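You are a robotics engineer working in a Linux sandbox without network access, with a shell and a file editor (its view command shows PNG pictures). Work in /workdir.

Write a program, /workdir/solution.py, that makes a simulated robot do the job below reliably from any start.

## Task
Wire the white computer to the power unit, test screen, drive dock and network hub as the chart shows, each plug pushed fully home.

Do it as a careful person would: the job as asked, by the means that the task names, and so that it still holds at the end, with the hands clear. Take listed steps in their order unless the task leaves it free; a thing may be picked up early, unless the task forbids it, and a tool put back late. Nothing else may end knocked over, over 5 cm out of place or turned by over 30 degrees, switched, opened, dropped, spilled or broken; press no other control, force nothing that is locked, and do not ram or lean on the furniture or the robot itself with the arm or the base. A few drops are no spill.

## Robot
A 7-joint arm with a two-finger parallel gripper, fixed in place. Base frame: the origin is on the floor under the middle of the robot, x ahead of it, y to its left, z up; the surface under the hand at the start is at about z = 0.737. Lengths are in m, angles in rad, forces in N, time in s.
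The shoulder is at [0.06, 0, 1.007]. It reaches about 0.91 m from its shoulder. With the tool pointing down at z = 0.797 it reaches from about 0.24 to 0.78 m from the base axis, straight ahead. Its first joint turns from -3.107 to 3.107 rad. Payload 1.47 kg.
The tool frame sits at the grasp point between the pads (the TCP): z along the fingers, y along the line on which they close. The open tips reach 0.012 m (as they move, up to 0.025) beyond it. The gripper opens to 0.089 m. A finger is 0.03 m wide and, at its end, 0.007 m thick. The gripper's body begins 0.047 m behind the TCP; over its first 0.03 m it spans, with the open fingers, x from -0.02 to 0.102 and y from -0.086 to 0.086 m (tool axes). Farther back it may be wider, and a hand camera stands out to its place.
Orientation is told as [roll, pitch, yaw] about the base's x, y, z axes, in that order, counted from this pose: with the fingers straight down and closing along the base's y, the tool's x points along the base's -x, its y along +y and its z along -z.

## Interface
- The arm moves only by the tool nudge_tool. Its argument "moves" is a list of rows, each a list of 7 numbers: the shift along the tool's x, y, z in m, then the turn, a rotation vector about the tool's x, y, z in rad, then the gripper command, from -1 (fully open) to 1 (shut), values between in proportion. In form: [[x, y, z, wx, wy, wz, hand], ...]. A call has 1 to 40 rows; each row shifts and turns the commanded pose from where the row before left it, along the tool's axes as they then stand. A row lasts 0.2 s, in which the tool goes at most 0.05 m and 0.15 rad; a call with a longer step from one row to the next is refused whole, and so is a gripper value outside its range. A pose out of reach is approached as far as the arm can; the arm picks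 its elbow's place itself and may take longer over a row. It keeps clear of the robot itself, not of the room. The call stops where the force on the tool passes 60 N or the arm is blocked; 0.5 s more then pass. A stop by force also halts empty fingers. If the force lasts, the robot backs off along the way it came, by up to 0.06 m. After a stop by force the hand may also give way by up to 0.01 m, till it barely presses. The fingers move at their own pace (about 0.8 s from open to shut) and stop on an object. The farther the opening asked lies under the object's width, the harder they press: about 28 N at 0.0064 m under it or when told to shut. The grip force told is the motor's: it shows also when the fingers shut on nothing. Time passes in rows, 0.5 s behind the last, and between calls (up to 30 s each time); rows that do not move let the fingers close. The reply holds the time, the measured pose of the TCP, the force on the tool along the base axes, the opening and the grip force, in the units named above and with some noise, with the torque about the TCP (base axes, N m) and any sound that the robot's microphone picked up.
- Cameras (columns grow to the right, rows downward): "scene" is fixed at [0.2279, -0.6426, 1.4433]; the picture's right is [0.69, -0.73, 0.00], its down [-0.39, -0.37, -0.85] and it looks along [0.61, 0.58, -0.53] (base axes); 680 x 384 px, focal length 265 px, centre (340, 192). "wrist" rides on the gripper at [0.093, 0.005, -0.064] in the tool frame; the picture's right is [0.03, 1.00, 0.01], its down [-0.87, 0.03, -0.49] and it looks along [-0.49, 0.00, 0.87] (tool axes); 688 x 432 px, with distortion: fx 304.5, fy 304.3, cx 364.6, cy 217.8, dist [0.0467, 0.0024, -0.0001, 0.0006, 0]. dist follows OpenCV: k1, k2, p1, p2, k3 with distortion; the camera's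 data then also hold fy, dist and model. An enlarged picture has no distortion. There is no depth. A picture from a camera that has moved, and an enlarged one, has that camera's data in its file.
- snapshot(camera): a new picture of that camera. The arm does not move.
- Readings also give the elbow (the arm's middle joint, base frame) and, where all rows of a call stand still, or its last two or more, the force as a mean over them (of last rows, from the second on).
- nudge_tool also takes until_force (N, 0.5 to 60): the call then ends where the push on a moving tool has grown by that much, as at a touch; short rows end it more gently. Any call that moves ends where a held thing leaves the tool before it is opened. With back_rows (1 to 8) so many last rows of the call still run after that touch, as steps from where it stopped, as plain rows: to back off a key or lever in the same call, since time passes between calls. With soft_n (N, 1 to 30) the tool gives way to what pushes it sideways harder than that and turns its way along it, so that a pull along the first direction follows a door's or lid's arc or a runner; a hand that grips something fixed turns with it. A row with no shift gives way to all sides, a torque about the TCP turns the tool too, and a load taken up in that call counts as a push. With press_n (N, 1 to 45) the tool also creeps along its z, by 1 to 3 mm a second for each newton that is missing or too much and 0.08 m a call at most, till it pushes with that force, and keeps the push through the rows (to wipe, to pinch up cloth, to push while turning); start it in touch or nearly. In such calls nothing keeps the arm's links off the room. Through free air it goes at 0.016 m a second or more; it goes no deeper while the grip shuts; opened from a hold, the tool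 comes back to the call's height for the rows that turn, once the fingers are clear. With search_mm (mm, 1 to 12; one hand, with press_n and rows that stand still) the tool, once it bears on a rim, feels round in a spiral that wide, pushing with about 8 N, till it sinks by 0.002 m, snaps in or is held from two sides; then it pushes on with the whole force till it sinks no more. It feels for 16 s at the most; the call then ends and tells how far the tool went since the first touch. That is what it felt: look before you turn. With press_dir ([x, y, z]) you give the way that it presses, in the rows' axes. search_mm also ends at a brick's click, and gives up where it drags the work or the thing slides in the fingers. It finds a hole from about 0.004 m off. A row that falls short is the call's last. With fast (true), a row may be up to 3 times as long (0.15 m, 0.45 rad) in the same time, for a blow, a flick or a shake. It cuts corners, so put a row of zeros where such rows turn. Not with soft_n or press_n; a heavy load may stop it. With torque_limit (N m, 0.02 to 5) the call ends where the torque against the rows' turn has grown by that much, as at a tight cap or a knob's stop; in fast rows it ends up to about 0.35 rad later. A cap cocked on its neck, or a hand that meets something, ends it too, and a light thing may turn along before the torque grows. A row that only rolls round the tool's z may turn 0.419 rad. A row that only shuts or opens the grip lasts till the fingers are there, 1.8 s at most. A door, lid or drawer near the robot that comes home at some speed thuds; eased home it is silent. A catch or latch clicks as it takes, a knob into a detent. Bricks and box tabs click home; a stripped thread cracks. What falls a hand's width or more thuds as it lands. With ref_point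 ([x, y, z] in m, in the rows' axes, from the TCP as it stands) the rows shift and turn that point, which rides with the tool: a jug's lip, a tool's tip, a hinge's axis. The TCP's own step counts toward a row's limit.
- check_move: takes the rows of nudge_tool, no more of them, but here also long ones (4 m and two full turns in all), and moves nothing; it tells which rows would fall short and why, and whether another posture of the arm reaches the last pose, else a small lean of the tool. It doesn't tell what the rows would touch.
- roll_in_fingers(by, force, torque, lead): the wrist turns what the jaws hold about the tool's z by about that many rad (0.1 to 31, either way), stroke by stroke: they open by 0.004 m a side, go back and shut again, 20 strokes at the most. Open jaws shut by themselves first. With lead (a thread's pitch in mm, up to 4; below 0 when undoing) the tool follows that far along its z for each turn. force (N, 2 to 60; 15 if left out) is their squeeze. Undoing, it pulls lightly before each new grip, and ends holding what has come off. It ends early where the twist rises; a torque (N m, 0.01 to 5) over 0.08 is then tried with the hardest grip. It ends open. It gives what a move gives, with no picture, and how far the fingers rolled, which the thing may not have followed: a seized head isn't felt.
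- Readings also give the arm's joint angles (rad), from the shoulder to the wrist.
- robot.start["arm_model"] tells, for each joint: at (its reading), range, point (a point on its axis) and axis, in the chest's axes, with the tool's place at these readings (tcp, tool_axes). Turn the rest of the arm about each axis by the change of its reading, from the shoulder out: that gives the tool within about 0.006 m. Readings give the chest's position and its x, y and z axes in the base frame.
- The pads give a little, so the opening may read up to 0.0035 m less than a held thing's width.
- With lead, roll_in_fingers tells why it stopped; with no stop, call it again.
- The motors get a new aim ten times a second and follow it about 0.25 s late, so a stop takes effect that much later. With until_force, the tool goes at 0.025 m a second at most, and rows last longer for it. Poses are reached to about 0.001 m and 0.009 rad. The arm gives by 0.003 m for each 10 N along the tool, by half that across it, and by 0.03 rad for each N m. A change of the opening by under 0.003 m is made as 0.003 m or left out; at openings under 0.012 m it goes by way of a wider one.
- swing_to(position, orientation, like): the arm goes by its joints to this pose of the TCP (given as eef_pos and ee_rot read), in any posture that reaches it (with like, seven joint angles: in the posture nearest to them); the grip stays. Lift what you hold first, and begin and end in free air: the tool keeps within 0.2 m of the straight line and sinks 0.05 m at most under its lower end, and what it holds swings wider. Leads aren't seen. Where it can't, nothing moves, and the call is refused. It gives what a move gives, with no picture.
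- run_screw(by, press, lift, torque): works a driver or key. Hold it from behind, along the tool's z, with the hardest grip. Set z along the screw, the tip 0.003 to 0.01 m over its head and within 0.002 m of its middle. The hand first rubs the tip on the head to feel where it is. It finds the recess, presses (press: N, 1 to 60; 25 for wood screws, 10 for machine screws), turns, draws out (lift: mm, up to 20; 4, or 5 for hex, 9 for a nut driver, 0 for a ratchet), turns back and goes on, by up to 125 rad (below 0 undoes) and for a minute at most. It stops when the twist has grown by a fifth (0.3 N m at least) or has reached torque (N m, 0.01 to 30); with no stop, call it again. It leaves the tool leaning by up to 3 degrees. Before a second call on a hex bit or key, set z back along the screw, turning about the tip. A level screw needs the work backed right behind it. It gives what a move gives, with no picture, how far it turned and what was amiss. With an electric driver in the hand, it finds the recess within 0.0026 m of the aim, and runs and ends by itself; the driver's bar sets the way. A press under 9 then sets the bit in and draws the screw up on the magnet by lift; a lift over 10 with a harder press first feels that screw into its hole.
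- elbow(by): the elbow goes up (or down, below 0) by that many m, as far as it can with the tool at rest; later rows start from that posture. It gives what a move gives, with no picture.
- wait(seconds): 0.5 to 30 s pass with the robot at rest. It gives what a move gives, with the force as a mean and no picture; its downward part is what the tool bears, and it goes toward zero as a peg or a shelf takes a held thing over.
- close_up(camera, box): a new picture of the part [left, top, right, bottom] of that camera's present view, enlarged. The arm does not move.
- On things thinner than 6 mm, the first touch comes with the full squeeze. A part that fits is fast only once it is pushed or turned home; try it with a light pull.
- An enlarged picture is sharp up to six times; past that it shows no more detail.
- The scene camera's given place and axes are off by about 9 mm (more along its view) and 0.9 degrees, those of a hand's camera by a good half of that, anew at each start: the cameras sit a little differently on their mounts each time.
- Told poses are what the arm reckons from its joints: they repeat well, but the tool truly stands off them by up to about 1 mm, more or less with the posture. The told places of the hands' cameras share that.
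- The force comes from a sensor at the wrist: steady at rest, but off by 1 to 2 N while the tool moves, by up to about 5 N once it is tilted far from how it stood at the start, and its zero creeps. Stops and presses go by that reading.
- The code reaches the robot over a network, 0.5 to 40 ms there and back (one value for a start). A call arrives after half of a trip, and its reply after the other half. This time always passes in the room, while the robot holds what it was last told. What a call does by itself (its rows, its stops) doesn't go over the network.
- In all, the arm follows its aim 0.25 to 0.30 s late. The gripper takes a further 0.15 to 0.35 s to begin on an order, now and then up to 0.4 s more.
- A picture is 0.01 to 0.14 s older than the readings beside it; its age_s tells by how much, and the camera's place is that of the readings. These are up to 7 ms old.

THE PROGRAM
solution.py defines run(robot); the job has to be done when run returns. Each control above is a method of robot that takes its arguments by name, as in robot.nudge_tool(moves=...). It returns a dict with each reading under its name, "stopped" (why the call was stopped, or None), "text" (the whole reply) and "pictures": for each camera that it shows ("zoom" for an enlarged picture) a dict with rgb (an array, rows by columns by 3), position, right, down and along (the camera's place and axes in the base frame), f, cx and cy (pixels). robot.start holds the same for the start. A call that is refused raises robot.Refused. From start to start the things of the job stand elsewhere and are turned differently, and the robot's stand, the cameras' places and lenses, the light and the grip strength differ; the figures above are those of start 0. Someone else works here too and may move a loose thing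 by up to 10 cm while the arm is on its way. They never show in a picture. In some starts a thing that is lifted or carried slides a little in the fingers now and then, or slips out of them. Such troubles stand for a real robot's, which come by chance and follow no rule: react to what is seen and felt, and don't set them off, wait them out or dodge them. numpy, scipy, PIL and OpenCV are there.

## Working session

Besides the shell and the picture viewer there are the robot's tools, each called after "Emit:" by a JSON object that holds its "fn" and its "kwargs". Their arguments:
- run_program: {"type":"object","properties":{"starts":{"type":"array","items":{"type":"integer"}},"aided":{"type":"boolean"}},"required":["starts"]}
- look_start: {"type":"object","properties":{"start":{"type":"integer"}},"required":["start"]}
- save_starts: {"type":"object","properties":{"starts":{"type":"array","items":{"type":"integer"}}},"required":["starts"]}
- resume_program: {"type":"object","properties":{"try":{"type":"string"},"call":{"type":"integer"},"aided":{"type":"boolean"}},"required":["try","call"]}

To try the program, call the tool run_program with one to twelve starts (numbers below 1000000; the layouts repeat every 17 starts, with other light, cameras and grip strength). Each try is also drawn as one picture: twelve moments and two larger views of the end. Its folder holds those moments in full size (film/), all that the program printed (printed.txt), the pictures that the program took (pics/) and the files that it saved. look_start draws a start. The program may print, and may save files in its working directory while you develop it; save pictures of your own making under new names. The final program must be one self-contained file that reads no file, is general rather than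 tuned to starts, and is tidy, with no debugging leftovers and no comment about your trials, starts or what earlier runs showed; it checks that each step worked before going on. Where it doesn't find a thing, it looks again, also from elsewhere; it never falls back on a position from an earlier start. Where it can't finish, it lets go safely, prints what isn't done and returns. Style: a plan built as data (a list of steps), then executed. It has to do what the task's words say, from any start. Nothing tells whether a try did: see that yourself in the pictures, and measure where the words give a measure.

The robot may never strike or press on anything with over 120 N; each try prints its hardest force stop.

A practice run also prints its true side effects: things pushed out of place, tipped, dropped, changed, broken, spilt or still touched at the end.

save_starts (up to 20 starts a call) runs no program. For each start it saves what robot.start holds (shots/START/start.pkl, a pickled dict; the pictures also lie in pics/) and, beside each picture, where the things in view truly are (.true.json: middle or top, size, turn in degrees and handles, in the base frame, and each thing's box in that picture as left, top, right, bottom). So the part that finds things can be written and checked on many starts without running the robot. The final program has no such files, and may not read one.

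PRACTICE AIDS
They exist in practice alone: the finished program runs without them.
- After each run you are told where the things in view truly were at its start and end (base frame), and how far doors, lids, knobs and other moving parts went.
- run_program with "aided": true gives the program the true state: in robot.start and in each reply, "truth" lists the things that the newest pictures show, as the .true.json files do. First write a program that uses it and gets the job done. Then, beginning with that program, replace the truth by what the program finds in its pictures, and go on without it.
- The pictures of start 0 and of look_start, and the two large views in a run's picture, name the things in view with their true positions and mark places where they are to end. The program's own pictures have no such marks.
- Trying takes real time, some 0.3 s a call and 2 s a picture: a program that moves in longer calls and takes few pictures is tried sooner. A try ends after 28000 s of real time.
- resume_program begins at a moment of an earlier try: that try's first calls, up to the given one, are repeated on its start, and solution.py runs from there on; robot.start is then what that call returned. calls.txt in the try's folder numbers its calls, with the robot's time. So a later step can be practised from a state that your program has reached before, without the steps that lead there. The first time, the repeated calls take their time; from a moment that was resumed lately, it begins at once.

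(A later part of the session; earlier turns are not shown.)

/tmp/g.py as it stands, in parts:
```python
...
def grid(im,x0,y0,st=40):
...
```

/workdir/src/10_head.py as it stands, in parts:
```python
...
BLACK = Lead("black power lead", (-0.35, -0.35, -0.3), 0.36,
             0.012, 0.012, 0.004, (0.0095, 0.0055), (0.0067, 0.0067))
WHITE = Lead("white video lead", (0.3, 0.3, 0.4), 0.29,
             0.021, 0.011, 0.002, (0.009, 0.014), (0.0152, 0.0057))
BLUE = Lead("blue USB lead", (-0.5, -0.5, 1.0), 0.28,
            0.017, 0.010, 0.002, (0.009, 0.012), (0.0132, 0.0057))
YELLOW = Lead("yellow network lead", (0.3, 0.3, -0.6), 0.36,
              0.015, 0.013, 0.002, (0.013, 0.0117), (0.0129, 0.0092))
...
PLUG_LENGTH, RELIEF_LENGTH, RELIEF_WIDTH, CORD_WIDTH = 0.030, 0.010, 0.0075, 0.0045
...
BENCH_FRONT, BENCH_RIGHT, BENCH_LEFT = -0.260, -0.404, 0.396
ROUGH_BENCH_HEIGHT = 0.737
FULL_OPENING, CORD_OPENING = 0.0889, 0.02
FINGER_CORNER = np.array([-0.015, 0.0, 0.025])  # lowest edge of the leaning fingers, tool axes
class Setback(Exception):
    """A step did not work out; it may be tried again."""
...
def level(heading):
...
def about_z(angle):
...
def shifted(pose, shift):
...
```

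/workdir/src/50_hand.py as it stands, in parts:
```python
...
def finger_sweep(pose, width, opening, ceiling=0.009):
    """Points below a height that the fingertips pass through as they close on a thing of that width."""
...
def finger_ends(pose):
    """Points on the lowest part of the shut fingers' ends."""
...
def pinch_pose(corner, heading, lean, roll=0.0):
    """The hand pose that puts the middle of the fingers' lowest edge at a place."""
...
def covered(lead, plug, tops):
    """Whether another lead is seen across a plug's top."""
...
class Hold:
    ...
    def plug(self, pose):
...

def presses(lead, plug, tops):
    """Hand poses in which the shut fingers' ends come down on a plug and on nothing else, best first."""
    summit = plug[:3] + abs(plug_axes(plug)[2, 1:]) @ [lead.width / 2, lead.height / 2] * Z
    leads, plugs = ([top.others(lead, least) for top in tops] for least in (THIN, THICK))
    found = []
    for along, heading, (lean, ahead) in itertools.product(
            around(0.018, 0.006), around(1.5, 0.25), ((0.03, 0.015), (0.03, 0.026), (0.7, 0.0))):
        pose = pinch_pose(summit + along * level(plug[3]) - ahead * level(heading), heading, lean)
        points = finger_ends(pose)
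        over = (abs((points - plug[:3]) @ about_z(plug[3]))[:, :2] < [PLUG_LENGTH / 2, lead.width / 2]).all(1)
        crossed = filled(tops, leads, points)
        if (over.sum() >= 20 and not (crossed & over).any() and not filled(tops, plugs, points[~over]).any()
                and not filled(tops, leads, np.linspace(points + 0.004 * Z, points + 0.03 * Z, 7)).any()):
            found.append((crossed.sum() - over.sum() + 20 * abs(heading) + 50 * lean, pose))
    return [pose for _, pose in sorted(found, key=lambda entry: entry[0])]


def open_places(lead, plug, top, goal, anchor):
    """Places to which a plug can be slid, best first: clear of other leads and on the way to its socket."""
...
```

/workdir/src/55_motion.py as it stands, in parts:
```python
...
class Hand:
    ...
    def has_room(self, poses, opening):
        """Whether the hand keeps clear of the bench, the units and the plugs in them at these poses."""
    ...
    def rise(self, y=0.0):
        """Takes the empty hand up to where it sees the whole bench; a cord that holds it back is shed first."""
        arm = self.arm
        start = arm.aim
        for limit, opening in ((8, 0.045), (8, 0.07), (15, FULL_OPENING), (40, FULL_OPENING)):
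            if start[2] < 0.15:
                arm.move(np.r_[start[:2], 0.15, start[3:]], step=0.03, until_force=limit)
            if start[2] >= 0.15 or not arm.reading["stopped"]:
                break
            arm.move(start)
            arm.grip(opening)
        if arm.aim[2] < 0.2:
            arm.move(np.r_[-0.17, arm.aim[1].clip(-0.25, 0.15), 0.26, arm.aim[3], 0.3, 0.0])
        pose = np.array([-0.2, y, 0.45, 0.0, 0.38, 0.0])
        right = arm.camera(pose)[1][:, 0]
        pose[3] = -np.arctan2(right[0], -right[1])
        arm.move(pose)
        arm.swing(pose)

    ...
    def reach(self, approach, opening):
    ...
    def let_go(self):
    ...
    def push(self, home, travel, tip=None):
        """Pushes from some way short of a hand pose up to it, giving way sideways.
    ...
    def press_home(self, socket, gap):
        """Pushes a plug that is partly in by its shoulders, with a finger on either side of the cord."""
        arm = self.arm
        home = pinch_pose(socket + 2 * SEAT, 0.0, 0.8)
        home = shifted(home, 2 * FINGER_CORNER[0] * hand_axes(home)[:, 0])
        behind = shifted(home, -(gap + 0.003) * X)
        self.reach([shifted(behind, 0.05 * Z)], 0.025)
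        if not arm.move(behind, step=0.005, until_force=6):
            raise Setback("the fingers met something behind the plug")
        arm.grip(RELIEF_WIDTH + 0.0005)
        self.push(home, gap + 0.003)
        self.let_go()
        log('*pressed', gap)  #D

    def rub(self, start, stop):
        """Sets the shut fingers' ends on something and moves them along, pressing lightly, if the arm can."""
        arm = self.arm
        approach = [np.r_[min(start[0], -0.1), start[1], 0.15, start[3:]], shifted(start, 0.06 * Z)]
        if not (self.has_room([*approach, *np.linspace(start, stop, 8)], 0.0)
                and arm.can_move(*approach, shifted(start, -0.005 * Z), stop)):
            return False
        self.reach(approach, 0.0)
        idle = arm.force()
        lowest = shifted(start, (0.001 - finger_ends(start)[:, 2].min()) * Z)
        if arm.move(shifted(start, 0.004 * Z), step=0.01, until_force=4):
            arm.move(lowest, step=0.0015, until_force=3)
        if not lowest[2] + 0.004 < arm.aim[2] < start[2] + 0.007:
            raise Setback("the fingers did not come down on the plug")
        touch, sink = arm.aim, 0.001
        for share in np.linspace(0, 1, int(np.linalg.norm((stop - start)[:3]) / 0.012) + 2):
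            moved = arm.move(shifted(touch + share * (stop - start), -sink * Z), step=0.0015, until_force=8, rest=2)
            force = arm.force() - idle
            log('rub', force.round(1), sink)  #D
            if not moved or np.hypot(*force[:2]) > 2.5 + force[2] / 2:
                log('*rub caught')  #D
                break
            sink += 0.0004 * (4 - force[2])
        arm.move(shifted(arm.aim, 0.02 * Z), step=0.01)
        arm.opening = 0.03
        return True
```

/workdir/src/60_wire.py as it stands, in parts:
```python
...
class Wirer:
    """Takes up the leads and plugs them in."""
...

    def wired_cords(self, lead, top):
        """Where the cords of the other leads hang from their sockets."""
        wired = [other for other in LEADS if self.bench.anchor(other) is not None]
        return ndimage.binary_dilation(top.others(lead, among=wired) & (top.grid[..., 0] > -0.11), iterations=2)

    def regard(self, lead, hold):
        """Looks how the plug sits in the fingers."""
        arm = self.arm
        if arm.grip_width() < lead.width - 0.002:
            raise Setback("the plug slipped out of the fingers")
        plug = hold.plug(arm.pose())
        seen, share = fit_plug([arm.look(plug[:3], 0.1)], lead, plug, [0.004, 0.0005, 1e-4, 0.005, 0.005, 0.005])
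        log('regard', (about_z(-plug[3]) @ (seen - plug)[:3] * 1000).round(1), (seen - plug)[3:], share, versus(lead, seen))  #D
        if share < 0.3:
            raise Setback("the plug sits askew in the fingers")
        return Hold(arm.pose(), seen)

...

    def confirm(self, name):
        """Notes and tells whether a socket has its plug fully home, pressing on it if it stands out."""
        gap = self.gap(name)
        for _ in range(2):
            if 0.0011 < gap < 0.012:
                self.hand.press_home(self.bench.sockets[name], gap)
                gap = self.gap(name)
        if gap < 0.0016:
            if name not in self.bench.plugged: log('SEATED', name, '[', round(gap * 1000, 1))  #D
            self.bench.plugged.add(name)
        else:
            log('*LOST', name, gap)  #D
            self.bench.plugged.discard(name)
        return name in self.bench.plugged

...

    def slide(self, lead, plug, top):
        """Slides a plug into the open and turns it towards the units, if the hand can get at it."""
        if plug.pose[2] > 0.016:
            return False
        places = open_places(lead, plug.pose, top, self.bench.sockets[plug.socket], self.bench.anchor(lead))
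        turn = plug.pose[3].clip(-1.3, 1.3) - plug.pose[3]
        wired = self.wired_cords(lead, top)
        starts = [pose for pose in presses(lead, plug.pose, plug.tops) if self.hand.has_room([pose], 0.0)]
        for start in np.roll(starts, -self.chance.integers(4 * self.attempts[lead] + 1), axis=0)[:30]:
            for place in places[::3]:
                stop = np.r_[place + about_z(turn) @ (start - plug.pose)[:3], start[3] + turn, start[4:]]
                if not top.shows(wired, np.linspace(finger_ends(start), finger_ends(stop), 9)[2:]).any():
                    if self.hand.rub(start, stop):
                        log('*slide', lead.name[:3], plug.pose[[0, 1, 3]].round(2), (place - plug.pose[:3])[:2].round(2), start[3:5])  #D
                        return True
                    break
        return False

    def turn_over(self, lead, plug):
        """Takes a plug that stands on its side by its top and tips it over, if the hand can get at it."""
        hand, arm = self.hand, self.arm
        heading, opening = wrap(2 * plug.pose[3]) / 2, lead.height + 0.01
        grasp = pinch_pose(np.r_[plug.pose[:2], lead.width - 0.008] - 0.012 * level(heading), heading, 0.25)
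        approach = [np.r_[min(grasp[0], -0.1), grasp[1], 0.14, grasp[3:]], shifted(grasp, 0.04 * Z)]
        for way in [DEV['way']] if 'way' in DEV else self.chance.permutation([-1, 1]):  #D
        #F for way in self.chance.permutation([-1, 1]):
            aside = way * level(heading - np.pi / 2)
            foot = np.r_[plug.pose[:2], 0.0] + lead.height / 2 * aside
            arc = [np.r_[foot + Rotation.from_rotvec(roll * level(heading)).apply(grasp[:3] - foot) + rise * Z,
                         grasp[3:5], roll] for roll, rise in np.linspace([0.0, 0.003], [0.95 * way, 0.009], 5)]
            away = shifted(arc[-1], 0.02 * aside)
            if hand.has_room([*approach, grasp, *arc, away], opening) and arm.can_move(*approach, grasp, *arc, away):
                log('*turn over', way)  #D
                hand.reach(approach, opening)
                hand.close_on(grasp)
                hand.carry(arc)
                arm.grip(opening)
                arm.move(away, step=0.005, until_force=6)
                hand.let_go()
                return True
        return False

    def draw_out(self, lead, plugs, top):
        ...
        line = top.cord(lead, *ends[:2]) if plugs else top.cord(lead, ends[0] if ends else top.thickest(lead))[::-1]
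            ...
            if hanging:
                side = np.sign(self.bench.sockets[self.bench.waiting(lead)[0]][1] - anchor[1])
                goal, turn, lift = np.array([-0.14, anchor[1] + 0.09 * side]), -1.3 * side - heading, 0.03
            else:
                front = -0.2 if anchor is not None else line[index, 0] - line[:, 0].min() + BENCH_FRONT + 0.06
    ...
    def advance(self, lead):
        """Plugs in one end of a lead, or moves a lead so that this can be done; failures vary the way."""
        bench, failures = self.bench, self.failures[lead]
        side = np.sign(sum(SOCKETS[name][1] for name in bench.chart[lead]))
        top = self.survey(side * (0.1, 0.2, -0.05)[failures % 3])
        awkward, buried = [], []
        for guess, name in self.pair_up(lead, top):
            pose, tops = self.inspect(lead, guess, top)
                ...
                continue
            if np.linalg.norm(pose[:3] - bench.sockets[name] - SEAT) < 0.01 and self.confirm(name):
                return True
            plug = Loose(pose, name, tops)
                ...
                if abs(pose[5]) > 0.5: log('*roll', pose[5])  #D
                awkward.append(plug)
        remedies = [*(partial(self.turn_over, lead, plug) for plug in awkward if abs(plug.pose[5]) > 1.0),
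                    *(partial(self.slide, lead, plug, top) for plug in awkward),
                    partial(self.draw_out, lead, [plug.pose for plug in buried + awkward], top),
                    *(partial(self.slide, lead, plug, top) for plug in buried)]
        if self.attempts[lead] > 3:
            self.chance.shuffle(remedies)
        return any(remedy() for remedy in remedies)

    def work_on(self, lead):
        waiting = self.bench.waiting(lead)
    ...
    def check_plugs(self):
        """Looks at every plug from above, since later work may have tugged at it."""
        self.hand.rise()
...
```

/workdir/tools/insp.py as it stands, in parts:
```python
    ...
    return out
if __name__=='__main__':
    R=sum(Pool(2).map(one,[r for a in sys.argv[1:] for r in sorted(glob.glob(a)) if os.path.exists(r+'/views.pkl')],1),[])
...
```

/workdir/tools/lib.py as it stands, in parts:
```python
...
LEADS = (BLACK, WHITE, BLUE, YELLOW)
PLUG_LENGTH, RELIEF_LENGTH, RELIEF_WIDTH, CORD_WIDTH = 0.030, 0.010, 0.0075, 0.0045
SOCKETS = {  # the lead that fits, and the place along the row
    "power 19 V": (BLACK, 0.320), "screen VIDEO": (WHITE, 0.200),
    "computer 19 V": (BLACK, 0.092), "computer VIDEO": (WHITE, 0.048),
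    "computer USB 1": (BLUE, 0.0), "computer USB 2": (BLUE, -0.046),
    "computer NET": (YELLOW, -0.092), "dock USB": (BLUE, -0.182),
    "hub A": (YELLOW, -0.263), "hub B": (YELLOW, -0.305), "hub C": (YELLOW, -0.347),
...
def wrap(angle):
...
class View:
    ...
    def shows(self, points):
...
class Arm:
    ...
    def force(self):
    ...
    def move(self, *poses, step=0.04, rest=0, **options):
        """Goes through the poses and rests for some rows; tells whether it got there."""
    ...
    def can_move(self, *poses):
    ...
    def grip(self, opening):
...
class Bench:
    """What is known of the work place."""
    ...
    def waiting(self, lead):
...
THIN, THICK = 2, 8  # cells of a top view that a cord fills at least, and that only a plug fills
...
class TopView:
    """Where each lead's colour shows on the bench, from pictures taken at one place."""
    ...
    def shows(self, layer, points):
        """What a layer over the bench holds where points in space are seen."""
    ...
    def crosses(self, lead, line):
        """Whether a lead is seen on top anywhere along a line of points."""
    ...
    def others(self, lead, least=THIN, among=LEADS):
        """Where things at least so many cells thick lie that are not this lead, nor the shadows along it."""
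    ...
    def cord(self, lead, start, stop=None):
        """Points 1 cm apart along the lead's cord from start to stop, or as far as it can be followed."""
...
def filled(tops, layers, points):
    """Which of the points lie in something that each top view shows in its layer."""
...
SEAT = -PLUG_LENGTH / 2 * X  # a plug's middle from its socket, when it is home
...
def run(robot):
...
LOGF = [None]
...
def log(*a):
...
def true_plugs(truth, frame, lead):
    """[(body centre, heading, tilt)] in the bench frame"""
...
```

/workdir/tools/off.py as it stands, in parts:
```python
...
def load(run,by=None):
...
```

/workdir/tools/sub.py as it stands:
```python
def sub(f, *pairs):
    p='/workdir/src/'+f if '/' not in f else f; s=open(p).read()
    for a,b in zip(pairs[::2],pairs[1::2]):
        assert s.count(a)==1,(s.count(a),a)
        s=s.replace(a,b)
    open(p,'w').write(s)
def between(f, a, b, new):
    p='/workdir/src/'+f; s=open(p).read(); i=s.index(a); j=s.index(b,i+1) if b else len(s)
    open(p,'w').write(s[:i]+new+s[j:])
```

```bash
cd /workdir && cat tools/off.py | head -40 && cat > tools/edge.py <<'E'
from off import *
import glob
from multiprocessing import Pool
def one(run):
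    vs=list(load(run,'survey')); out=[]
    for a,b in zip(vs[::2],vs[1::2]):
        top=TopView(a,b); P=a.d['plugged']
        loose=[l for l in LEADS if not any(SOCKETS[n][0]==l for n in P)]
        cur=next((l for l in LEADS if sum(SOCKETS[n][0]==l for n in P)<2),None)
        for l in loose:
            m=top.others(cur if cur!=l else LEADS[LEADS.index(l)-1],among=[l])
            x=top.grid[m][:,0].min() if m.any() else 9
            if x<-0.235:
                touch=l!=cur and (ndimage.binary_dilation(m,iterations=4)&top.others(l,among=[cur])).any()
                out.append(f"@{a.d['call']} {l.name[:3]} {x*1000:.0f}"+('T' if touch else '*' if l==cur else ''))
    return run[5:].replace('_start',':')+' '+', '.join(out) if out else ''
if __name__=='__main__':
    for s in Pool(2).imap(one,sys.argv[1:]):
        if s: print(s[:260])
E
timeout 560 tools/py tools/edge.py runs/02[0157]_*
```

```text
import os,sys,glob,pickle,json
os.system('python3 /workdir/tools/build.py lib')
sys.path.insert(0,'/workdir/tools')
from lib import *
import lib
from mont import mont
def load(run,by=None):
    vs=pickle.load(open(f'{run}/views.pkl','rb')); fs=[f for f in sorted(glob.glob(f'{run}/pics/*.png'),key=lambda f:int(os.path.basename(f).split('_')[0])) if not os.path.basename(f).startswith('000')]
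    for d,f in zip(vs,fs):
        if d['by']=='start' or by and d['by'] not in by.split(): continue
        v=View(dict(d['picture'],rgb=cv2.imread(f)[:,:,::-1]),d.get('rates',np.zeros((6,7))),d['frame'],d['errors'] if 'errors' in d else np.r_[d['mount_error'],np.zeros(7)]); v.d=d; v.file=f; yield v
def bgr(a): return np.ascontiguousarray(np.clip(a,0,255).astype(np.uint8)[:,:,::-1])
020:12 @28 bla -253*, @28 yel -254
020:15 @28 yel -246, @66 yel -246T, @80 yel -245T, @95 yel -245, @115 yel -245, @153 yel -245T, @192 yel -245T, @210 yel -245T, @229 yel -245T, @251 yel -245T, @340 yel -245T, @407 yel -245, @446 yel -245T, @484 yel -245*
020:16 @28 bla -254*
020:2 @28 bla -250*, @28 yel -247, @69 yel -247, @110 yel -245T, @123 yel -260T, @161 yel -260T, @181 yel -260T, @201 yel -260T, @238 yel -260, @277 yel -260, @295 yel -260, @333 yel -260*
020:5 @28 bla -246*
020:9 @28 bla -242*
021:14 @27 bla -260*
021:15 @28 yel -245, @66 yel -245T, @106 yel -245T, @145 yel -245T, @163 yel -245T, @182 yel -245T, @208 yel -245T, @226 yel -245T, @244 yel -245T, @268 yel -245T, @311 yel -245, @350 yel -245T, @370 yel -245T, @408 yel -245*
021:17 @27 bla -238*
021:24 @28 yel -251, @66 yel -252, @105 yel -252T, @148 yel -248T, @161 yel -260T, @199 yel -260
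021:25 @28 yel -260, @68 yel -260, @108 yel -260T, @147 yel -260T, @187 yel -260, @217 yel -260, @242 yel -260, @271 yel -260, @310 yel -260, @349 yel -260*
021:27 @28 bla -255*
021:4 @28 bla -260*, @28 yel -260T, @69 yel -260T, @111 yel -260T, @150 yel -260T, @171 yel -260T, @211 yel -260, @250 yel -260, @290 yel -260*
021:6 @28 bla -260*, @28 yel -249, @70 yel -249, @112 yel -249T, @152 yel -249T, @192 yel -249, @231 yel -249, @249 yel -249, @288 yel -249*
025:19 @28 bla -248*, @28 yel -247, @70 yel -247T, @113 yel -245T, @152 yel -245T, @170 yel -245T, @183 yel -245T, @196 yel -245T, @209 yel -245T, @213 yel -245T, @229 yel -245T, @243 yel -245T, @257 yel -245T, @270 yel -246T, @310 yel -245T, @350 yel -246T
025:21 @28 bla -260*, @28 yel -260T, @69 yel -260T, @110 yel -260T, @154 yel -260T, @175 yel -260T, @216 yel -260, @323 yel -260, @368 yel -260T, @494 yel -260, @539 yel -260*
025:24 @28 yel -252, @67 yel -252, @108 yel -252T, @151 yel -251T, @170 yel -251T, @210 yel -251T, @250 yel -251T, @272 yel -251, @311 yel -251*
025:25 @28 yel -260, @70 yel -260, @111 yel -260T, @136 yel -260T, @176 yel -260T, @217 yel -260, @247 yel -260, @286 yel -260, @326 yel -260*
025:31 @28 bla -260*
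025:32 @28 yel -254, @80 yel -254, @121 yel -254T, @161 yel -254T, @187 yel -254T, @317 yel -254T, @358 yel -254, @398 yel -253, @438 yel -254*
025:42 @28 yel -260, @69 yel -260, @109 yel -260T, @154 yel -260T, @172 yel -260T, @213 yel -260, @239 yel -260, @278 yel -260, @296 yel -260, @335 yel -260*
025:44 @28 bla -254*
027:1702 @28 bla -252*, @28 yel -246, @69 yel -246T, @110 yel -246T, @149 yel -246T, @189 yel -246, @228 yel -246, @246 yel -246, @286 yel -246*
027:1703 @97 whi -260, @114 whi -260T
027:1705 @28 bla -244*
027:1706 @28 bla -260*, @28 yel -248T, @70 yel -248T, @112 yel -249T, @152 yel -248T, @192 yel -248, @232 yel -248, @250 yel -248, @290 yel -248*
027:1707 @28 whi -258, @28 yel -252, @70 whi -258T, @70 yel -253, @112 whi -258*, @112 yel -253T, @165 yel -252T, @223 yel -251, @263 yel -251, @281 yel -251, @321 yel -251*
027:1709 @28 bla -244*
027:1712 @28 bla -260*, @28 yel -258
027:1716 @28 bla -254*
027:1717 @27 bla -235*
```

```bash
cd /workdir && cat > tools/gaps.py <<'E'
import re,sys,numpy as np
for d in sys.argv[1:]:
    G={}
    for l in open(d+'/log.txt'):
        m=re.match(r'\[(\d+) [\d.]+\] gap (.*?) \[([^\]]*)\] (\S+) (\S+) ?(?:TRUE\[([^\]]*)\] (\S+) (\S+))?',l)
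        if m and float(m[5])>0.5: G.setdefault(m[2],[]).append((m[1],float(m[3].split()[0]),float(m[4]),f"T{m[6].split()[0]},{m[7]},{m[8]}" if m[6] else ''))
    for k,v in G.items():
        if any(x<-0.45 or abs(h)>0.028 for _,x,h,_ in v): print(d[5:].replace('_start',':'),k,' | '.join(f"@{c} {x} {h:.3f} {t}" for c,x,h,t in v))
E
python3 tools/gaps.py runs/02[0157]_*
```

```text
020:12 computer 19 V @106 -0.9 -0.028 T-0.7,-2,89 | @354 -0.8 -0.026 T-0.7,-2,90
020:15 screen VIDEO @186 0.0 0.040 T-0.2,2,90 | @567 -0.2 0.017 T-0.2,1,90
021:14 dock USB @226 0.5 -0.017 T0.1,-0,89 | @536 0.5 -0.008 T0.1,-0,91 | @917 0.6 0.031 T-0.1,2,90 | @1086 0.4 -0.016 T0.1,-0,91
021:17 computer 19 V @103 -0.5 -0.006 T-0.5,-1,90 | @401 -0.5 -0.013 T-0.5,-1,90
021:17 dock USB @270 -0.2 -0.009 T0.3,-1,90 | @409 -0.6 -0.005 T0.3,-1,91
021:18 dock USB @237 0.9 -0.003 T0.2,0,90 | @405 -0.3 0.073 T-0.2,4,89
021:25 screen VIDEO @142 -0.2 0.008 T-0.7,0,90 | @549 -0.5 0.022 T-0.7,1,91 | @742 -0.2 0.022 T-0.7,1,91 | @935 -0.7 0.022 T-0.7,1,91
025:19 power 19 V @65 0.3 0.003 T0.8,-0,90 | @433 -0.1 0.056 T0.9,4,90 | @505 0.1 0.051 T0.9,3,90
025:19 screen VIDEO @147 0.3 -0.001 T0.6,-0,90 | @435 -0.7 -0.041 T-0.5,-2,91 | @507 -0.7 0.001 T-0.4,-0,92
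025:19 dock USB @305 -0.4 -0.002 T-0.4,-0,94 | @443 -0.4 -0.015 T-0.4,-1,92 | @517 -0.5 -0.016 T-0.4,-1,92
025:19 hub B @385 -0.6 -0.002 T-0.8,-0,91 | @445 -0.6 -0.002 T-0.8,-0,91 | @519 -0.2 -0.002 T-0.8,-0,91
025:24 power 19 V @62 0.4 0.002 T0.8,-0,90 | @400 -0.1 0.035 T-0.3,2,92
025:25 power 19 V @65 1.0 0.011 T0.2,0,90 | @413 0.3 0.030 T-0.7,1,91
027:1709 computer 19 V @106 0.0 -0.003 T-0.1,-0,87 | @382 -0.7 -0.006 T-0.1,-0,88
027:1709 dock USB @233 -0.7 -0.001 T0.2,-0,90 | @390 0.0 -0.000 T0.2,-0,91
027:1711 power 19 V @64 -0.2 0.006 T-1.2,1,90 | @503 -0.5 0.005 T-1.2,1,90
027:1711 screen VIDEO @150 -0.3 -0.007 T-1.5,-0,93 | @505 -0.8 -0.011 T-1.5,-0,92
027:1713 screen VIDEO @144 0.5 0.002 T0.6,-0,90 | @533 0.0 0.072 T-0.5,4,90 | @594 -0.2 0.068 T-0.5,4,91
```

```bash
cd /workdir && cat > tools/depth.py <<'E'
"""depth.py RUNS: true depth of each plug at the end against the line through the deepest ones (mm, minus = out), with yaw and tilt (deg)"""
from off import *
allr=[]
for run in sys.argv[1:]:
    vs=pickle.load(open(run+'/views.pkl','rb')); fr=vs[-1]['frame']; P={}
    for v in vs[-2:]:
        for l in LEADS:
            for c,h,t in true_plugs(v['truth'],fr,l):
                x=c[0]-(l.tip[0]-RELIEF_LENGTH)/2-SEAT[0]
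                if abs(x)<0.006: P[round(c[1],2)]=(c[1],x*1000,np.degrees(wrap(2*h)/2),t-90)
    A=np.array(sorted(P.values()))[::-1]
    if len(A)<6: continue
    f=least_squares(lambda p:(lambda r:np.where(r>0,3*r,r))(A[:,1]-p[0]-p[1]*A[:,0]),[0,0],loss='soft_l1',f_scale=0.05).x
    r=A[:,1]-f[0]-f[1]*A[:,0]; allr+=list(r)
    if r.min()<-0.5: print(run[5:].replace('_start',':'),' '.join(f'{a:.1f}'+(f'({b:.0f},{c:.0f})' if a<-.5 else '') for a,b,c in zip(r,A[:,2],A[:,3])))
print(len(allr),np.histogram(allr,[-5,-2,-1.5,-1.2,-1,-.8,-.6,-.4,-.2,0,.2,1])[0])
E
tools/py tools/depth.py runs/02[0157]_*
```

```text
020:12 0.0 -0.2 -1.8(-2,0) -0.7(-1,0) 0.1 0.0 -0.4 -0.7(-1,0)
020:15 0.0 -0.6(1,0) 0.3 -0.4 -0.3 -0.2 -0.1 0.0
020:3 -0.1 -0.6(0,2) -0.3 0.2 0.1 -0.5 -0.9(0,1) -0.5
020:9 -0.2 0.0 -0.5 -0.5(-0,0) 0.0 0.3 -0.3 -0.6(-1,0)
021:15 -0.5 0.0 -0.0 0.3 -0.5(0,0) -0.4 -0.2 0.0
021:17 -0.4 0.3 -0.8(-1,0) 0.0 -0.7(0,1) -0.6(0,0) -0.0 0.0
021:18 0.0 -0.6(0,0) -0.0 -0.7(-1,0) 0.2 0.0 -0.6(4,-1) -0.6(0,1)
021:25 0.0 -1.5(1,1) -0.4 0.2 -0.6(0,1) 0.0 -0.1
021:27 -0.6(0,0) -0.0 -1.3(1,0) 0.2 -0.3 0.0 -0.5 -0.1
021:3 0.0 -0.4 -0.0 -0.5(-1,0) 0.5 -0.1 -0.4 0.0
021:4 -0.5 0.0 -0.1 -0.4 -0.4 0.1 0.0 -0.7(-1,0)
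021:6 -0.1 -0.0 -0.1 0.3 -0.2 0.0 -0.7(-0,1) -0.8(-0,0)
025:19 -0.1 -1.1(-0,2) 0.0 -0.3 -0.4 0.1 -0.1 -0.3
025:21 0.0 -0.5(1,1) -0.7(-0,-2) 0.0 -0.0 -0.6(1,0) 0.3 -0.4
025:24 -0.8(2,2) 0.0 0.4 -0.2 -0.4 -0.4 -0.2 0.0
025:25 -0.3 0.0 -0.1 -0.5 -0.3 0.1 0.0 -0.7(-2,0)
025:32 -0.5 0.0 -0.0 0.3 -0.5(0,0) -0.4 -0.2 0.0
025:42 -0.0 -0.5 -0.5 0.2 -0.5(-1,0) 0.0 -0.0 -0.6(-1,0)
025:44 -0.6(1,0) 0.0 -0.3 -0.8(1,1) -0.2 0.1 -0.4 -0.0
027:1701 -0.2 0.0 -0.5(-1,0) -0.2 -0.5 0.3 0.0 -0.6(-1,0)
027:1705 0.0 -0.1 -0.7(-1,2) -0.1 0.0 0.2 -0.3 -0.1
027:1706 -0.1 -0.0 -0.1 0.3 -0.2 0.0 -0.6(-0,1) -0.7(-1,0)
027:1707 -0.8(1,1) 0.0 0.4 -0.3 -0.4 -0.5 -0.3 0.0
027:1709 -0.0 0.0 -0.2 -0.3 0.3 -0.6(-0,-1) 0.0 -0.3
027:1711 -0.4 -1.0(-0,2) 0.0 -0.0 -0.7(-0,1) 0.0 -0.6(-0,1) -0.4
027:1712 0.0 -0.1 -0.5(-1,0) -0.6(-1,0) -0.6(-1,0) 0.4 0.0 -0.2
027:1713 -0.0 -0.8(4,1) 0.0 -0.0 0.1 -0.3 -0.0 -0.1
027:1716 -0.6(1,1) 0.0 0.1 -0.1 -0.3 -0.1 -0.2 0.0
027:1717 -0.5 0.1 0.0 -0.2 -0.8(0,0) -0.7(0,-1) -0.3 0.0
291 [ 0  2  1  1  4 25 47 53 63 77 18]
```

```bash
cd /workdir && python3 - <<'E'
import re,glob,numpy as np
for d in ['020_start12','027_start1712','021_start25','025_start25','025_start42','021_start27','025_start44','025_start19','027_start1702','027_start1711','025_start24','027_start1707','027_start1713','021_start18','027_start1701','027_start1705']:
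    G={}
    for l in open('runs/'+d+'/log.txt'):
        m=re.match(r'\[(\d+) [\d.]+\] gap (.*?) \[([^\]]*)\] (\S+) (\S+)',l)
        if m: G[m[2]]=(float(m[3].split()[0]),float(m[4]))
    print(d.replace('_start',':'),' '.join('%.1f/%d'%(G[k][0],round(100*G[k][1])) for k in ['power 19 V','screen VIDEO','computer 19 V','computer VIDEO','computer USB 2','computer NET','dock USB','hub B'] if k in G))
E
grep -c "pressed" runs/0*/log.txt | grep -v ":0"
```

```text
020:12 1.2/0 0.7/-1 -0.8/-3 0.6/0 0.2/0 0.2/0 -0.1/0 -0.1/-1
027:1712 0.4/0 0.0/-2 0.1/-1 0.4/0 -0.1/-1 0.1/0 0.0/0 0.2/-1
021:25 0.7/3 -0.7/2 0.7/1 0.8/0 0.4/0 0.5/-1 0.5/0
025:25 0.3/3 0.4/1 0.7/-1 0.3/-1 0.4/0 0.5/0 0.1/0 -0.2/-2
025:42 0.7/0 0.5/1 0.2/0 0.4/0 0.5/0 0.4/0 0.8/0 0.5/-2
021:27 1.1/0 0.6/1 0.1/2 0.9/0 0.4/-1 0.3/0 0.1/1 -0.2/0
025:44 0.4/0 0.1/0 0.5/0 0.3/1 0.8/-1 0.7/1 0.5/1 0.9/-1
025:19 0.1/5 -0.7/0 0.1/1 -0.2/0 0.1/0 -0.3/-1 -0.5/-2 -0.2/0
027:1702 0.1/0 0.2/0 0.2/0 0.2/0 0.2/0 0.3/0 -0.1/0 0.1/0
027:1711 -0.5/0 -0.8/-1 0.2/0 -0.1/0 -0.0/0 0.2/0 0.6/0 0.5/-1
025:24 -0.1/3 0.4/0 0.3/-1 0.4/1 0.3/0 0.2/0 0.3/1 0.1/-1
027:1707 0.6/1 -0.1/0 0.4/0 -0.1/1 0.2/0 0.3/1 -0.3/2 0.1/0
027:1713 0.6/0 -0.2/7 0.8/0 0.8/0 0.6/-1 0.5/-1 0.7/0 0.5/0
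021:18 0.7/0 0.4/0 0.6/0 0.4/-1 0.7/0 0.8/1 -0.3/7 0.4/-1
027:1701 -0.2/1 0.7/1 0.0/-1 0.6/-1 0.2/-1 0.6/0 0.3/0 0.1/-1
027:1705 0.7/0 0.7/0 0.1/-1 0.3/0 0.2/-1 0.2/0 0.2/0 0.0/0
runs/015_start3/log.txt:1
runs/018_start1/log.txt:1
runs/019_start5/log.txt:1
```

```bash
cd /workdir && cp -r src /tmp/src_027 && tools/py - <<'E'
from sub import *
W='src/60_wire.py'; M='src/55_motion.py'; H='src/50_hand.py'
sub('src/10_head.py','FULL_OPENING, CORD_OPENING = 0.0889, 0.02','FULL_OPENING, CORD_OPENING, RAKE_OPENING = 0.0889, 0.02, 0.012')
sub(H,'''def presses(lead, plug, tops):
''','''def rakes(lead, plug, tops):
    """Hand poses in which the fingers stand beside a plug, each with the way in which they can push it."""
    plugs = [top.others(lead, THICK) for top in tops]
    for bearing in wrap(plug[3] + np.array([-np.pi, np.pi]) / 2):
        way = level(bearing)
        for lean in (0.3, 0.7, 1.0) if way[0] < 0 else (0.03,):
            pose = pinch_pose(np.r_[plug[:2], CORD_WIDTH + 0.001], wrap(2 * bearing) / 2, lean)
            points = finger_sweep(pose, 0.0, RAKE_OPENING, plug[2] + lead.height / 2)
            back = -way * (((points - plug[:3]) @ way).max() + lead.width / 2 + 0.0015)
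            if not filled(tops, plugs, points + back).any():
                yield shifted(pose, back), way


def presses(lead, plug, tops):
''')
sub(M,'''        """Pushes a plug that is partly in by its shoulders, with a finger on either side of the cord."""''',
'''        """Pushes a plug in its socket by the shoulders, with a finger on either side of the cord."""''',
'''        if not arm.move(behind, step=0.005, until_force=6):
            raise Setback("the fingers met something behind the plug")
        arm.grip(RELIEF_WIDTH + 0.0005)
        self.push(home, gap + 0.003)
        self.let_go()
        log('*pressed', gap)  #D
''','''        if arm.move(behind, step=0.005, until_force=4):
            arm.grip(RELIEF_WIDTH + 0.0005)
            self.push(home, gap + 0.003)
        self.let_go()
        log('pressed', gap)  #D

    def come_over(self, start, stop, opening):
        """Brings the fingers above the start of a stroke along the bench, if the arm can make that stroke."""
        approach = [np.r_[min(start[0], -0.1), start[1], 0.15, start[3:]], shifted(start, 0.06 * Z)]
        possible = (self.has_room([*approach, *np.linspace(start, stop, 8)], opening)
                    and self.arm.can_move(*approach, shifted(start, -0.005 * Z), stop))
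        if possible:
            self.reach(approach, opening)
        return possible

    def rake(self, start, stop):
        """Lowers the fingers beside something and pushes it along."""
        arm = self.arm
        if not arm.move(start, step=0.005, until_force=5) and arm.aim[2] > start[2] + 0.003:
            raise Setback("the fingers met something beside the plug")
        arm.move(stop, step=0.003, until_force=5, rest=1)
        arm.move(shifted(arm.aim, 0.02 * Z), step=0.01)
''')
between(M,'''        """Sets the shut fingers' ends on something''','''        idle = arm.force()
        lowest''','''        """Sets the shut fingers' ends on something and moves them along, pressing lightly."""
        arm = self.arm
''')
sub(M,'''        arm.opening = 0.03
        return True
''','')
sub(W,'''    def confirm(self, name):
        """Notes and tells whether a socket has its plug fully home, pressing on it if it stands out."""
        gap = self.gap(name)
        for _ in range(2):
            if 0.0011 < gap < 0.012:
                self.hand.press_home(self.bench.sockets[name], gap)
''','''    def confirm(self, name, anyway=False):
        """Notes and tells whether a socket has its plug fully home, pressing on it if it stands out, or anyway."""
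        gap = self.gap(name)
        for wanted in (anyway, False):
            if gap < 0.012 and (wanted or gap > 0.0011):
                self.hand.press_home(self.bench.sockets[name], max(gap, 0.0))
''',
'''        """Looks at every plug from above, since later work may have tugged at it."""''','''        """Looks at every plug and presses it once more, since later work may have tugged at it."""''',
'''            self.confirm(name)
        self.bench.checked''','''            self.confirm(name, anyway=True)
        self.bench.checked''')
between(W,'''    def slide(self, lead, plug, top):''','''    def turn_over(''','''    def slide(self, lead, plug, top, by_side):
        """Slides a plug into the open, by its side or by its top, and turns it towards the units, if the hand can."""
        hand, pose = self.hand, plug.pose
        if pose[2] > 0.016:
            return False
        shifts = open_places(lead, pose, top, self.bench.sockets[plug.socket], self.bench.anchor(lead)) - pose[:3]
        turn = pose[3].clip(-1.3, 1.3) - pose[3]
        wired = self.wired_cords(lead, top, whole=covered(lead, pose, plug.tops))
        if by_side:
            starts = list(rakes(lead, pose, plug.tops))
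        else:
            starts = [(start, None) for start in presses(lead, pose, plug.tops) if hand.has_room([start], 0.0)]
            first = self.chance.integers(min(4 * self.attempts[lead], len(starts) // 2) + 1)
            starts = starts[first:first + 30]
        strokes = []
        for start, way in starts:
            for rank, shift in enumerate(shifts[::3]):
                stop = np.r_[pose[:3] + shift + about_z(turn) @ (start - pose)[:3], start[3] + turn, start[4:]]
                if ((way is None or shift @ way > 0.85 * np.linalg.norm(shift))
                        and not top.shows(wired, np.linspace(finger_ends(start), finger_ends(stop), 9)[2:]).any()):
                    strokes.append((rank if by_side else 0, start, stop))
                    break
        for _, start, stop in sorted(strokes, key=lambda stroke: stroke[0]):
            if hand.come_over(start, stop, RAKE_OPENING if by_side else 0.0):
                log('*rake' if by_side else '*slide', lead.name[:3], pose[[0, 1, 3]].round(2), (stop - start)[:2].round(2), start[3:5].round(2))  #D
                (hand.rake if by_side else hand.rub)(start, stop)
                return True
        return False

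''')
between(W,'''    def wired_cords(self, lead, top):''','''    def regard(''','''    def wired_cords(self, lead, top, whole=False):
        """Where the cords of the other leads hang from their sockets, or where all of those cords lie."""
        cords = top.others(lead, among=[other for other in LEADS if self.bench.anchor(other) is not None])
        return ndimage.binary_dilation(cords & (whole or top.grid[..., 0] > -0.11), iterations=2)

    def endangered(self, lead, top):
        """A loose lead that rides on this one's cord and has been carried to the bench's edge, or None."""
        anchor = self.bench.anchor(lead)
        brink = (top.grid[..., 0] < BENCH_FRONT + 0.02) & (abs(top.grid[..., 1]) < 0.36)
        for other in LEADS if anchor is not None else ():
            if (self.bench.anchor(other) is None and top.others(lead, among=[other])[brink].any()
                    and top.crosses(other, top.cord(lead, anchor))):
                log('*endangered', other.name[:3])  #D
                return other
        return None

''')
sub(W,'''                goal, turn, lift = np.array([-0.14, anchor[1] + 0.09 * side]), -1.3 * side - heading, 0.03
''','''                aside = np.clip(1.2 * np.linalg.norm(line[index] - anchor) - 0.1, 0.07, 0.15)
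                goal, turn, lift = np.array([-0.14, anchor[1] + aside * side]), -1.3 * side - heading, 0.03
''',
'''        bench, failures = self.bench, self.failures[lead]
''','''        bench, failures, attempts = self.bench, self.failures[lead], self.attempts[lead]
''',
'''        awkward, buried = [], []
''','''        if attempts < 3:  # one plug in its socket keeps a lead from falling
            lead = self.endangered(lead, top) or lead
        awkward, buried = [], []
''',
'''                awkward.append(plug)
''','''                awkward.append(plug)
                if abs(pose[3]) > 2.2 and attempts < 2:  # work on the other end would push it over the edge
                    break
''')
between(W,'''        remedies = [*(partial(self.turn_over''','''        return any(remedy()''','''        remedies = [*(partial(self.turn_over, lead, plug) for plug in awkward if abs(plug.pose[5]) > 1.0),
                    *(partial(self.slide, lead, plug, top, by_side) for by_side in (True, False) for plug in awkward),
                    partial(self.draw_out, lead, [plug.pose for plug in buried + awkward], top)]
        if attempts > 1:
            self.chance.shuffle(remedies)
        remedies += [partial(self.slide, lead, plug, top, False) for plug in buried]
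        if attempts > 5:
            self.chance.shuffle(remedies)
''')
sub(M,'''        if arm.aim[2] < 0.2:
''','''        arm.opening = max(arm.opening, 0.03)
        if arm.aim[2] < 0.2:
''')
E
cat > tools/edge.py <<'E'
from off import *
from multiprocessing import Pool
CH={BLACK:['power 19 V','computer 19 V'],WHITE:['screen VIDEO','computer VIDEO'],BLUE:['computer USB 2','dock USB'],YELLOW:['computer NET','hub B']}
lib.LOGF[0]=False
def one(run):
    vs=list(load(run,'survey')); out=[]
    for a,b in zip(vs[::2],vs[1::2]):
        B=Bench(None); B.chart=CH; B.plugged=a.d['plugged']; B.sockets=a.d['sockets']
        cur=next((l for l in LEADS[:3] if B.waiting(l)),None)
        if cur and B.anchor(cur) is not None:
            o=Wirer(B,None).endangered(cur,TopView(a,b))
            if o: out.append(f"@{a.d['call']} {cur.name[:3]}>{o.name[:3]}")
    return run[5:].replace('_start',':')+' '+', '.join(out) if out else ''
if __name__=='__main__':
    for s in Pool(2).imap(one,sys.argv[1:]):
        if s: print(s[:200])
E
sed -n '/def rub/,$p' src/55_motion.py | head -8; timeout 560 tools/py tools/edge.py runs/02[0157]_*
```

```text
    def rub(self, start, stop):
        """Sets the shut fingers' ends on something and moves them along, pressing lightly, if the arm can."""
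        arm = self.arm
        approach = [np.r_[min(start[0], -0.1), start[1], 0.15, start[3:]], shifted(start, 0.06 * Z)]
        if not (self.has_room([*approach, *np.linspace(start, stop, 8)], 0.0)
                and arm.can_move(*approach, shifted(start, -0.005 * Z), stop)):
            return False
        self.reach(approach, 0.0)Traceback (most recent call last):
  File "<stdin>", line 51, in <module>
  File "/workdir/tools/sub.py", line 8, in between
    p='/workdir/src/'+f; s=open(p).read(); i=s.index(a); j=s.index(b,i+1) if b else len(s)
                           ~~~~^^^
FileNotFoundError: [Errno 2] No such file or directory: '/workdir/src/src/55_motion.py'
multiprocessing.pool.RemoteTraceback: 
"""
Traceback (most recent call last):
  File "/workdir/tools/edge.py", line 11, in one
    o=Wirer(B,None).endangered(cur,TopView(a,b))
      ^^^^^^^^^^^^^^^^^^^^^^^^
AttributeError: 'Wirer' object has no attribute 'endangered'
"""

The above exception was the direct cause of the following exception:

Traceback (most recent call last):
  File "/workdir/tools/edge.py", line 15, in <module>
    for s in Pool(2).imap(one,sys.argv[1:]):
             ~~~~~~~~~~~~^^^^^^^^^^^^^^^^^^
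AttributeError: 'Wirer' object has no attribute 'endangered'
```

```bash
cd /workdir && sed -i "s#p='/workdir/src/'+f; s=open(p).read(); i=#p='/workdir/src/'+f.split('/')[-1]; s=open(p).read(); i=#" tools/sub.py && tools/py - <<'E'
from sub import *
W='src/60_wire.py'; M='src/55_motion.py'; H='src/50_hand.py'
between(M,'''        """Sets the shut fingers' ends on something''','''        idle = arm.force()
        lowest''','''        """Sets the shut fingers' ends on something and moves them along, pressing lightly."""
        arm = self.arm
''')
sub(M,'''        arm.opening = 0.03
        return True
''','')
sub(W,'''    def confirm(self, name):
        """Notes and tells whether a socket has its plug fully home, pressing on it if it stands out."""
        gap = self.gap(name)
        for _ in range(2):
            if 0.0011 < gap < 0.012:
                self.hand.press_home(self.bench.sockets[name], gap)
''','''    def confirm(self, name, anyway=False):
        """Notes and tells whether a socket has its plug fully home, pressing on it if it stands out, or anyway."""
        gap = self.gap(name)
        for wanted in (anyway, False):
            if gap < 0.012 and (wanted or gap > 0.0011):
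                self.hand.press_home(self.bench.sockets[name], max(gap, 0.0))
''',
'''        """Looks at every plug from above, since later work may have tugged at it."""''','''        """Looks at every plug and presses it once more, since later work may have tugged at it."""''',
'''            self.confirm(name)
        self.bench.checked''','''            self.confirm(name, anyway=True)
        self.bench.checked''')
between(W,'''    def slide(self, lead, plug, top):''','''    def turn_over(''','''    def slide(self, lead, plug, top, by_side):
        """Slides a plug into the open, by its side or by its top, and turns it towards the units, if the hand can."""
        hand, pose = self.hand, plug.pose
        if pose[2] > 0.016:
            return False
        shifts = open_places(lead, pose, top, self.bench.sockets[plug.socket], self.bench.anchor(lead)) - pose[:3]
        turn = pose[3].clip(-1.3, 1.3) - pose[3]
        wired = self.wired_cords(lead, top, whole=covered(lead, pose, plug.tops))
        if by_side:
            starts = list(rakes(lead, pose, plug.tops))
        else:
            starts = [(start, None) for start in presses(lead, pose, plug.tops) if hand.has_room([start], 0.0)]
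            first = self.chance.integers(min(4 * self.attempts[lead], len(starts) // 2) + 1)
            starts = starts[first:first + 30]
        strokes = []
        for start, way in starts:
            for rank, shift in enumerate(shifts[::3]):
                stop = np.r_[pose[:3] + shift + about_z(turn) @ (start - pose)[:3], start[3] + turn, start[4:]]
                if ((way is None or shift @ way > 0.85 * np.linalg.norm(shift))
                        and not top.shows(wired, np.linspace(finger_ends(start), finger_ends(stop), 9)[2:]).any()):
                    strokes.append((rank if by_side else 0, start, stop))
                    break
        for _, start, stop in sorted(strokes, key=lambda stroke: stroke[0]):
            if hand.come_over(start, stop, RAKE_OPENING if by_side else 0.0):
                log('*rake' if by_side else '*slide', lead.name[:3], pose[[0, 1, 3]].round(2), (stop - start)[:2].round(2), start[3:5].round(2))  #D
                (hand.rake if by_side else hand.rub)(start, stop)
                return True
        return False

''')
between(W,'''    def wired_cords(self, lead, top):''','''    def regard(''','''    def wired_cords(self, lead, top, whole=False):
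        """Where the cords of the other leads hang from their sockets, or where all of those cords lie."""
        cords = top.others(lead, among=[other for other in LEADS if self.bench.anchor(other) is not None])
        return ndimage.binary_dilation(cords & (whole or top.grid[..., 0] > -0.11), iterations=2)

    def endangered(self, lead, top):
        """A loose lead that rides on this one's cord and has been carried to the bench's edge, or None."""
        anchor = self.bench.anchor(lead)
        brink = (top.grid[..., 0] < BENCH_FRONT + 0.02) & (abs(top.grid[..., 1]) < 0.36)
        for other in LEADS if anchor is not None else ():
            if (self.bench.anchor(other) is None and top.others(lead, among=[other])[brink].any()
                    and top.crosses(other, top.cord(lead, anchor))):
                log('*endangered', other.name[:3])  #D
                return other
        return None

''')
sub(W,'''                goal, turn, lift = np.array([-0.14, anchor[1] + 0.09 * side]), -1.3 * side - heading, 0.03
''','''                aside = np.clip(1.2 * np.linalg.norm(line[index] - anchor) - 0.1, 0.07, 0.15)
                goal, turn, lift = np.array([-0.14, anchor[1] + aside * side]), -1.3 * side - heading, 0.03
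''',
'''        bench, failures = self.bench, self.failures[lead]
''','''        bench, failures, attempts = self.bench, self.failures[lead], self.attempts[lead]
''',
'''        awkward, buried = [], []
''','''        if attempts < 3:  # one plug in its socket keeps a lead from falling
            lead = self.endangered(lead, top) or lead
        awkward, buried = [], []
''',
'''                awkward.append(plug)
''','''                awkward.append(plug)
                if abs(pose[3]) > 2.2 and attempts < 2:  # work on the other end would push it over the edge
                    break
''')
between(W,'''        remedies = [*(partial(self.turn_over''','''        return any(remedy()''','''        remedies = [*(partial(self.turn_over, lead, plug) for plug in awkward if abs(plug.pose[5]) > 1.0),
                    *(partial(self.slide, lead, plug, top, by_side) for by_side in (True, False) for plug in awkward),
                    partial(self.draw_out, lead, [plug.pose for plug in buried + awkward], top)]
        if attempts > 1:
            self.chance.shuffle(remedies)
        remedies += [partial(self.slide, lead, plug, top, False) for plug in buried]
        if attempts > 5:
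            self.chance.shuffle(remedies)
''')
sub(M,'''        if arm.aim[2] < 0.2:
''','''        arm.opening = max(arm.opening, 0.03)
        if arm.aim[2] < 0.2:
''')
E
timeout 560 tools/py tools/edge.py runs/02[0157]_* 2>&1 | tail -20; python3 tools/build.py dev
```

```text
020:2 @69 bla>yel
021:24 @148 whi>yel, @161 whi>yel
025:19 @152 whi>yel, @170 whi>yel, @183 whi>yel, @196 whi>yel, @213 whi>yel, @229 whi>yel, @243 whi>yel, @257 whi>yel
025:24 @151 whi>yel, @170 whi>yel, @250 blu>yel
027:1703 @97 bla>whi
027:1707 @165 whi>yel
1506 lines
```

```bash
cd /workdir && sed -i 's/brink = (top.grid\[..., 0\] < BENCH_FRONT + 0.02)/brink = (top.grid[..., 0] < BENCH_FRONT + 0.004)/' src/60_wire.py && python3 tools/build.py dev
```

```text
1506 lines
```

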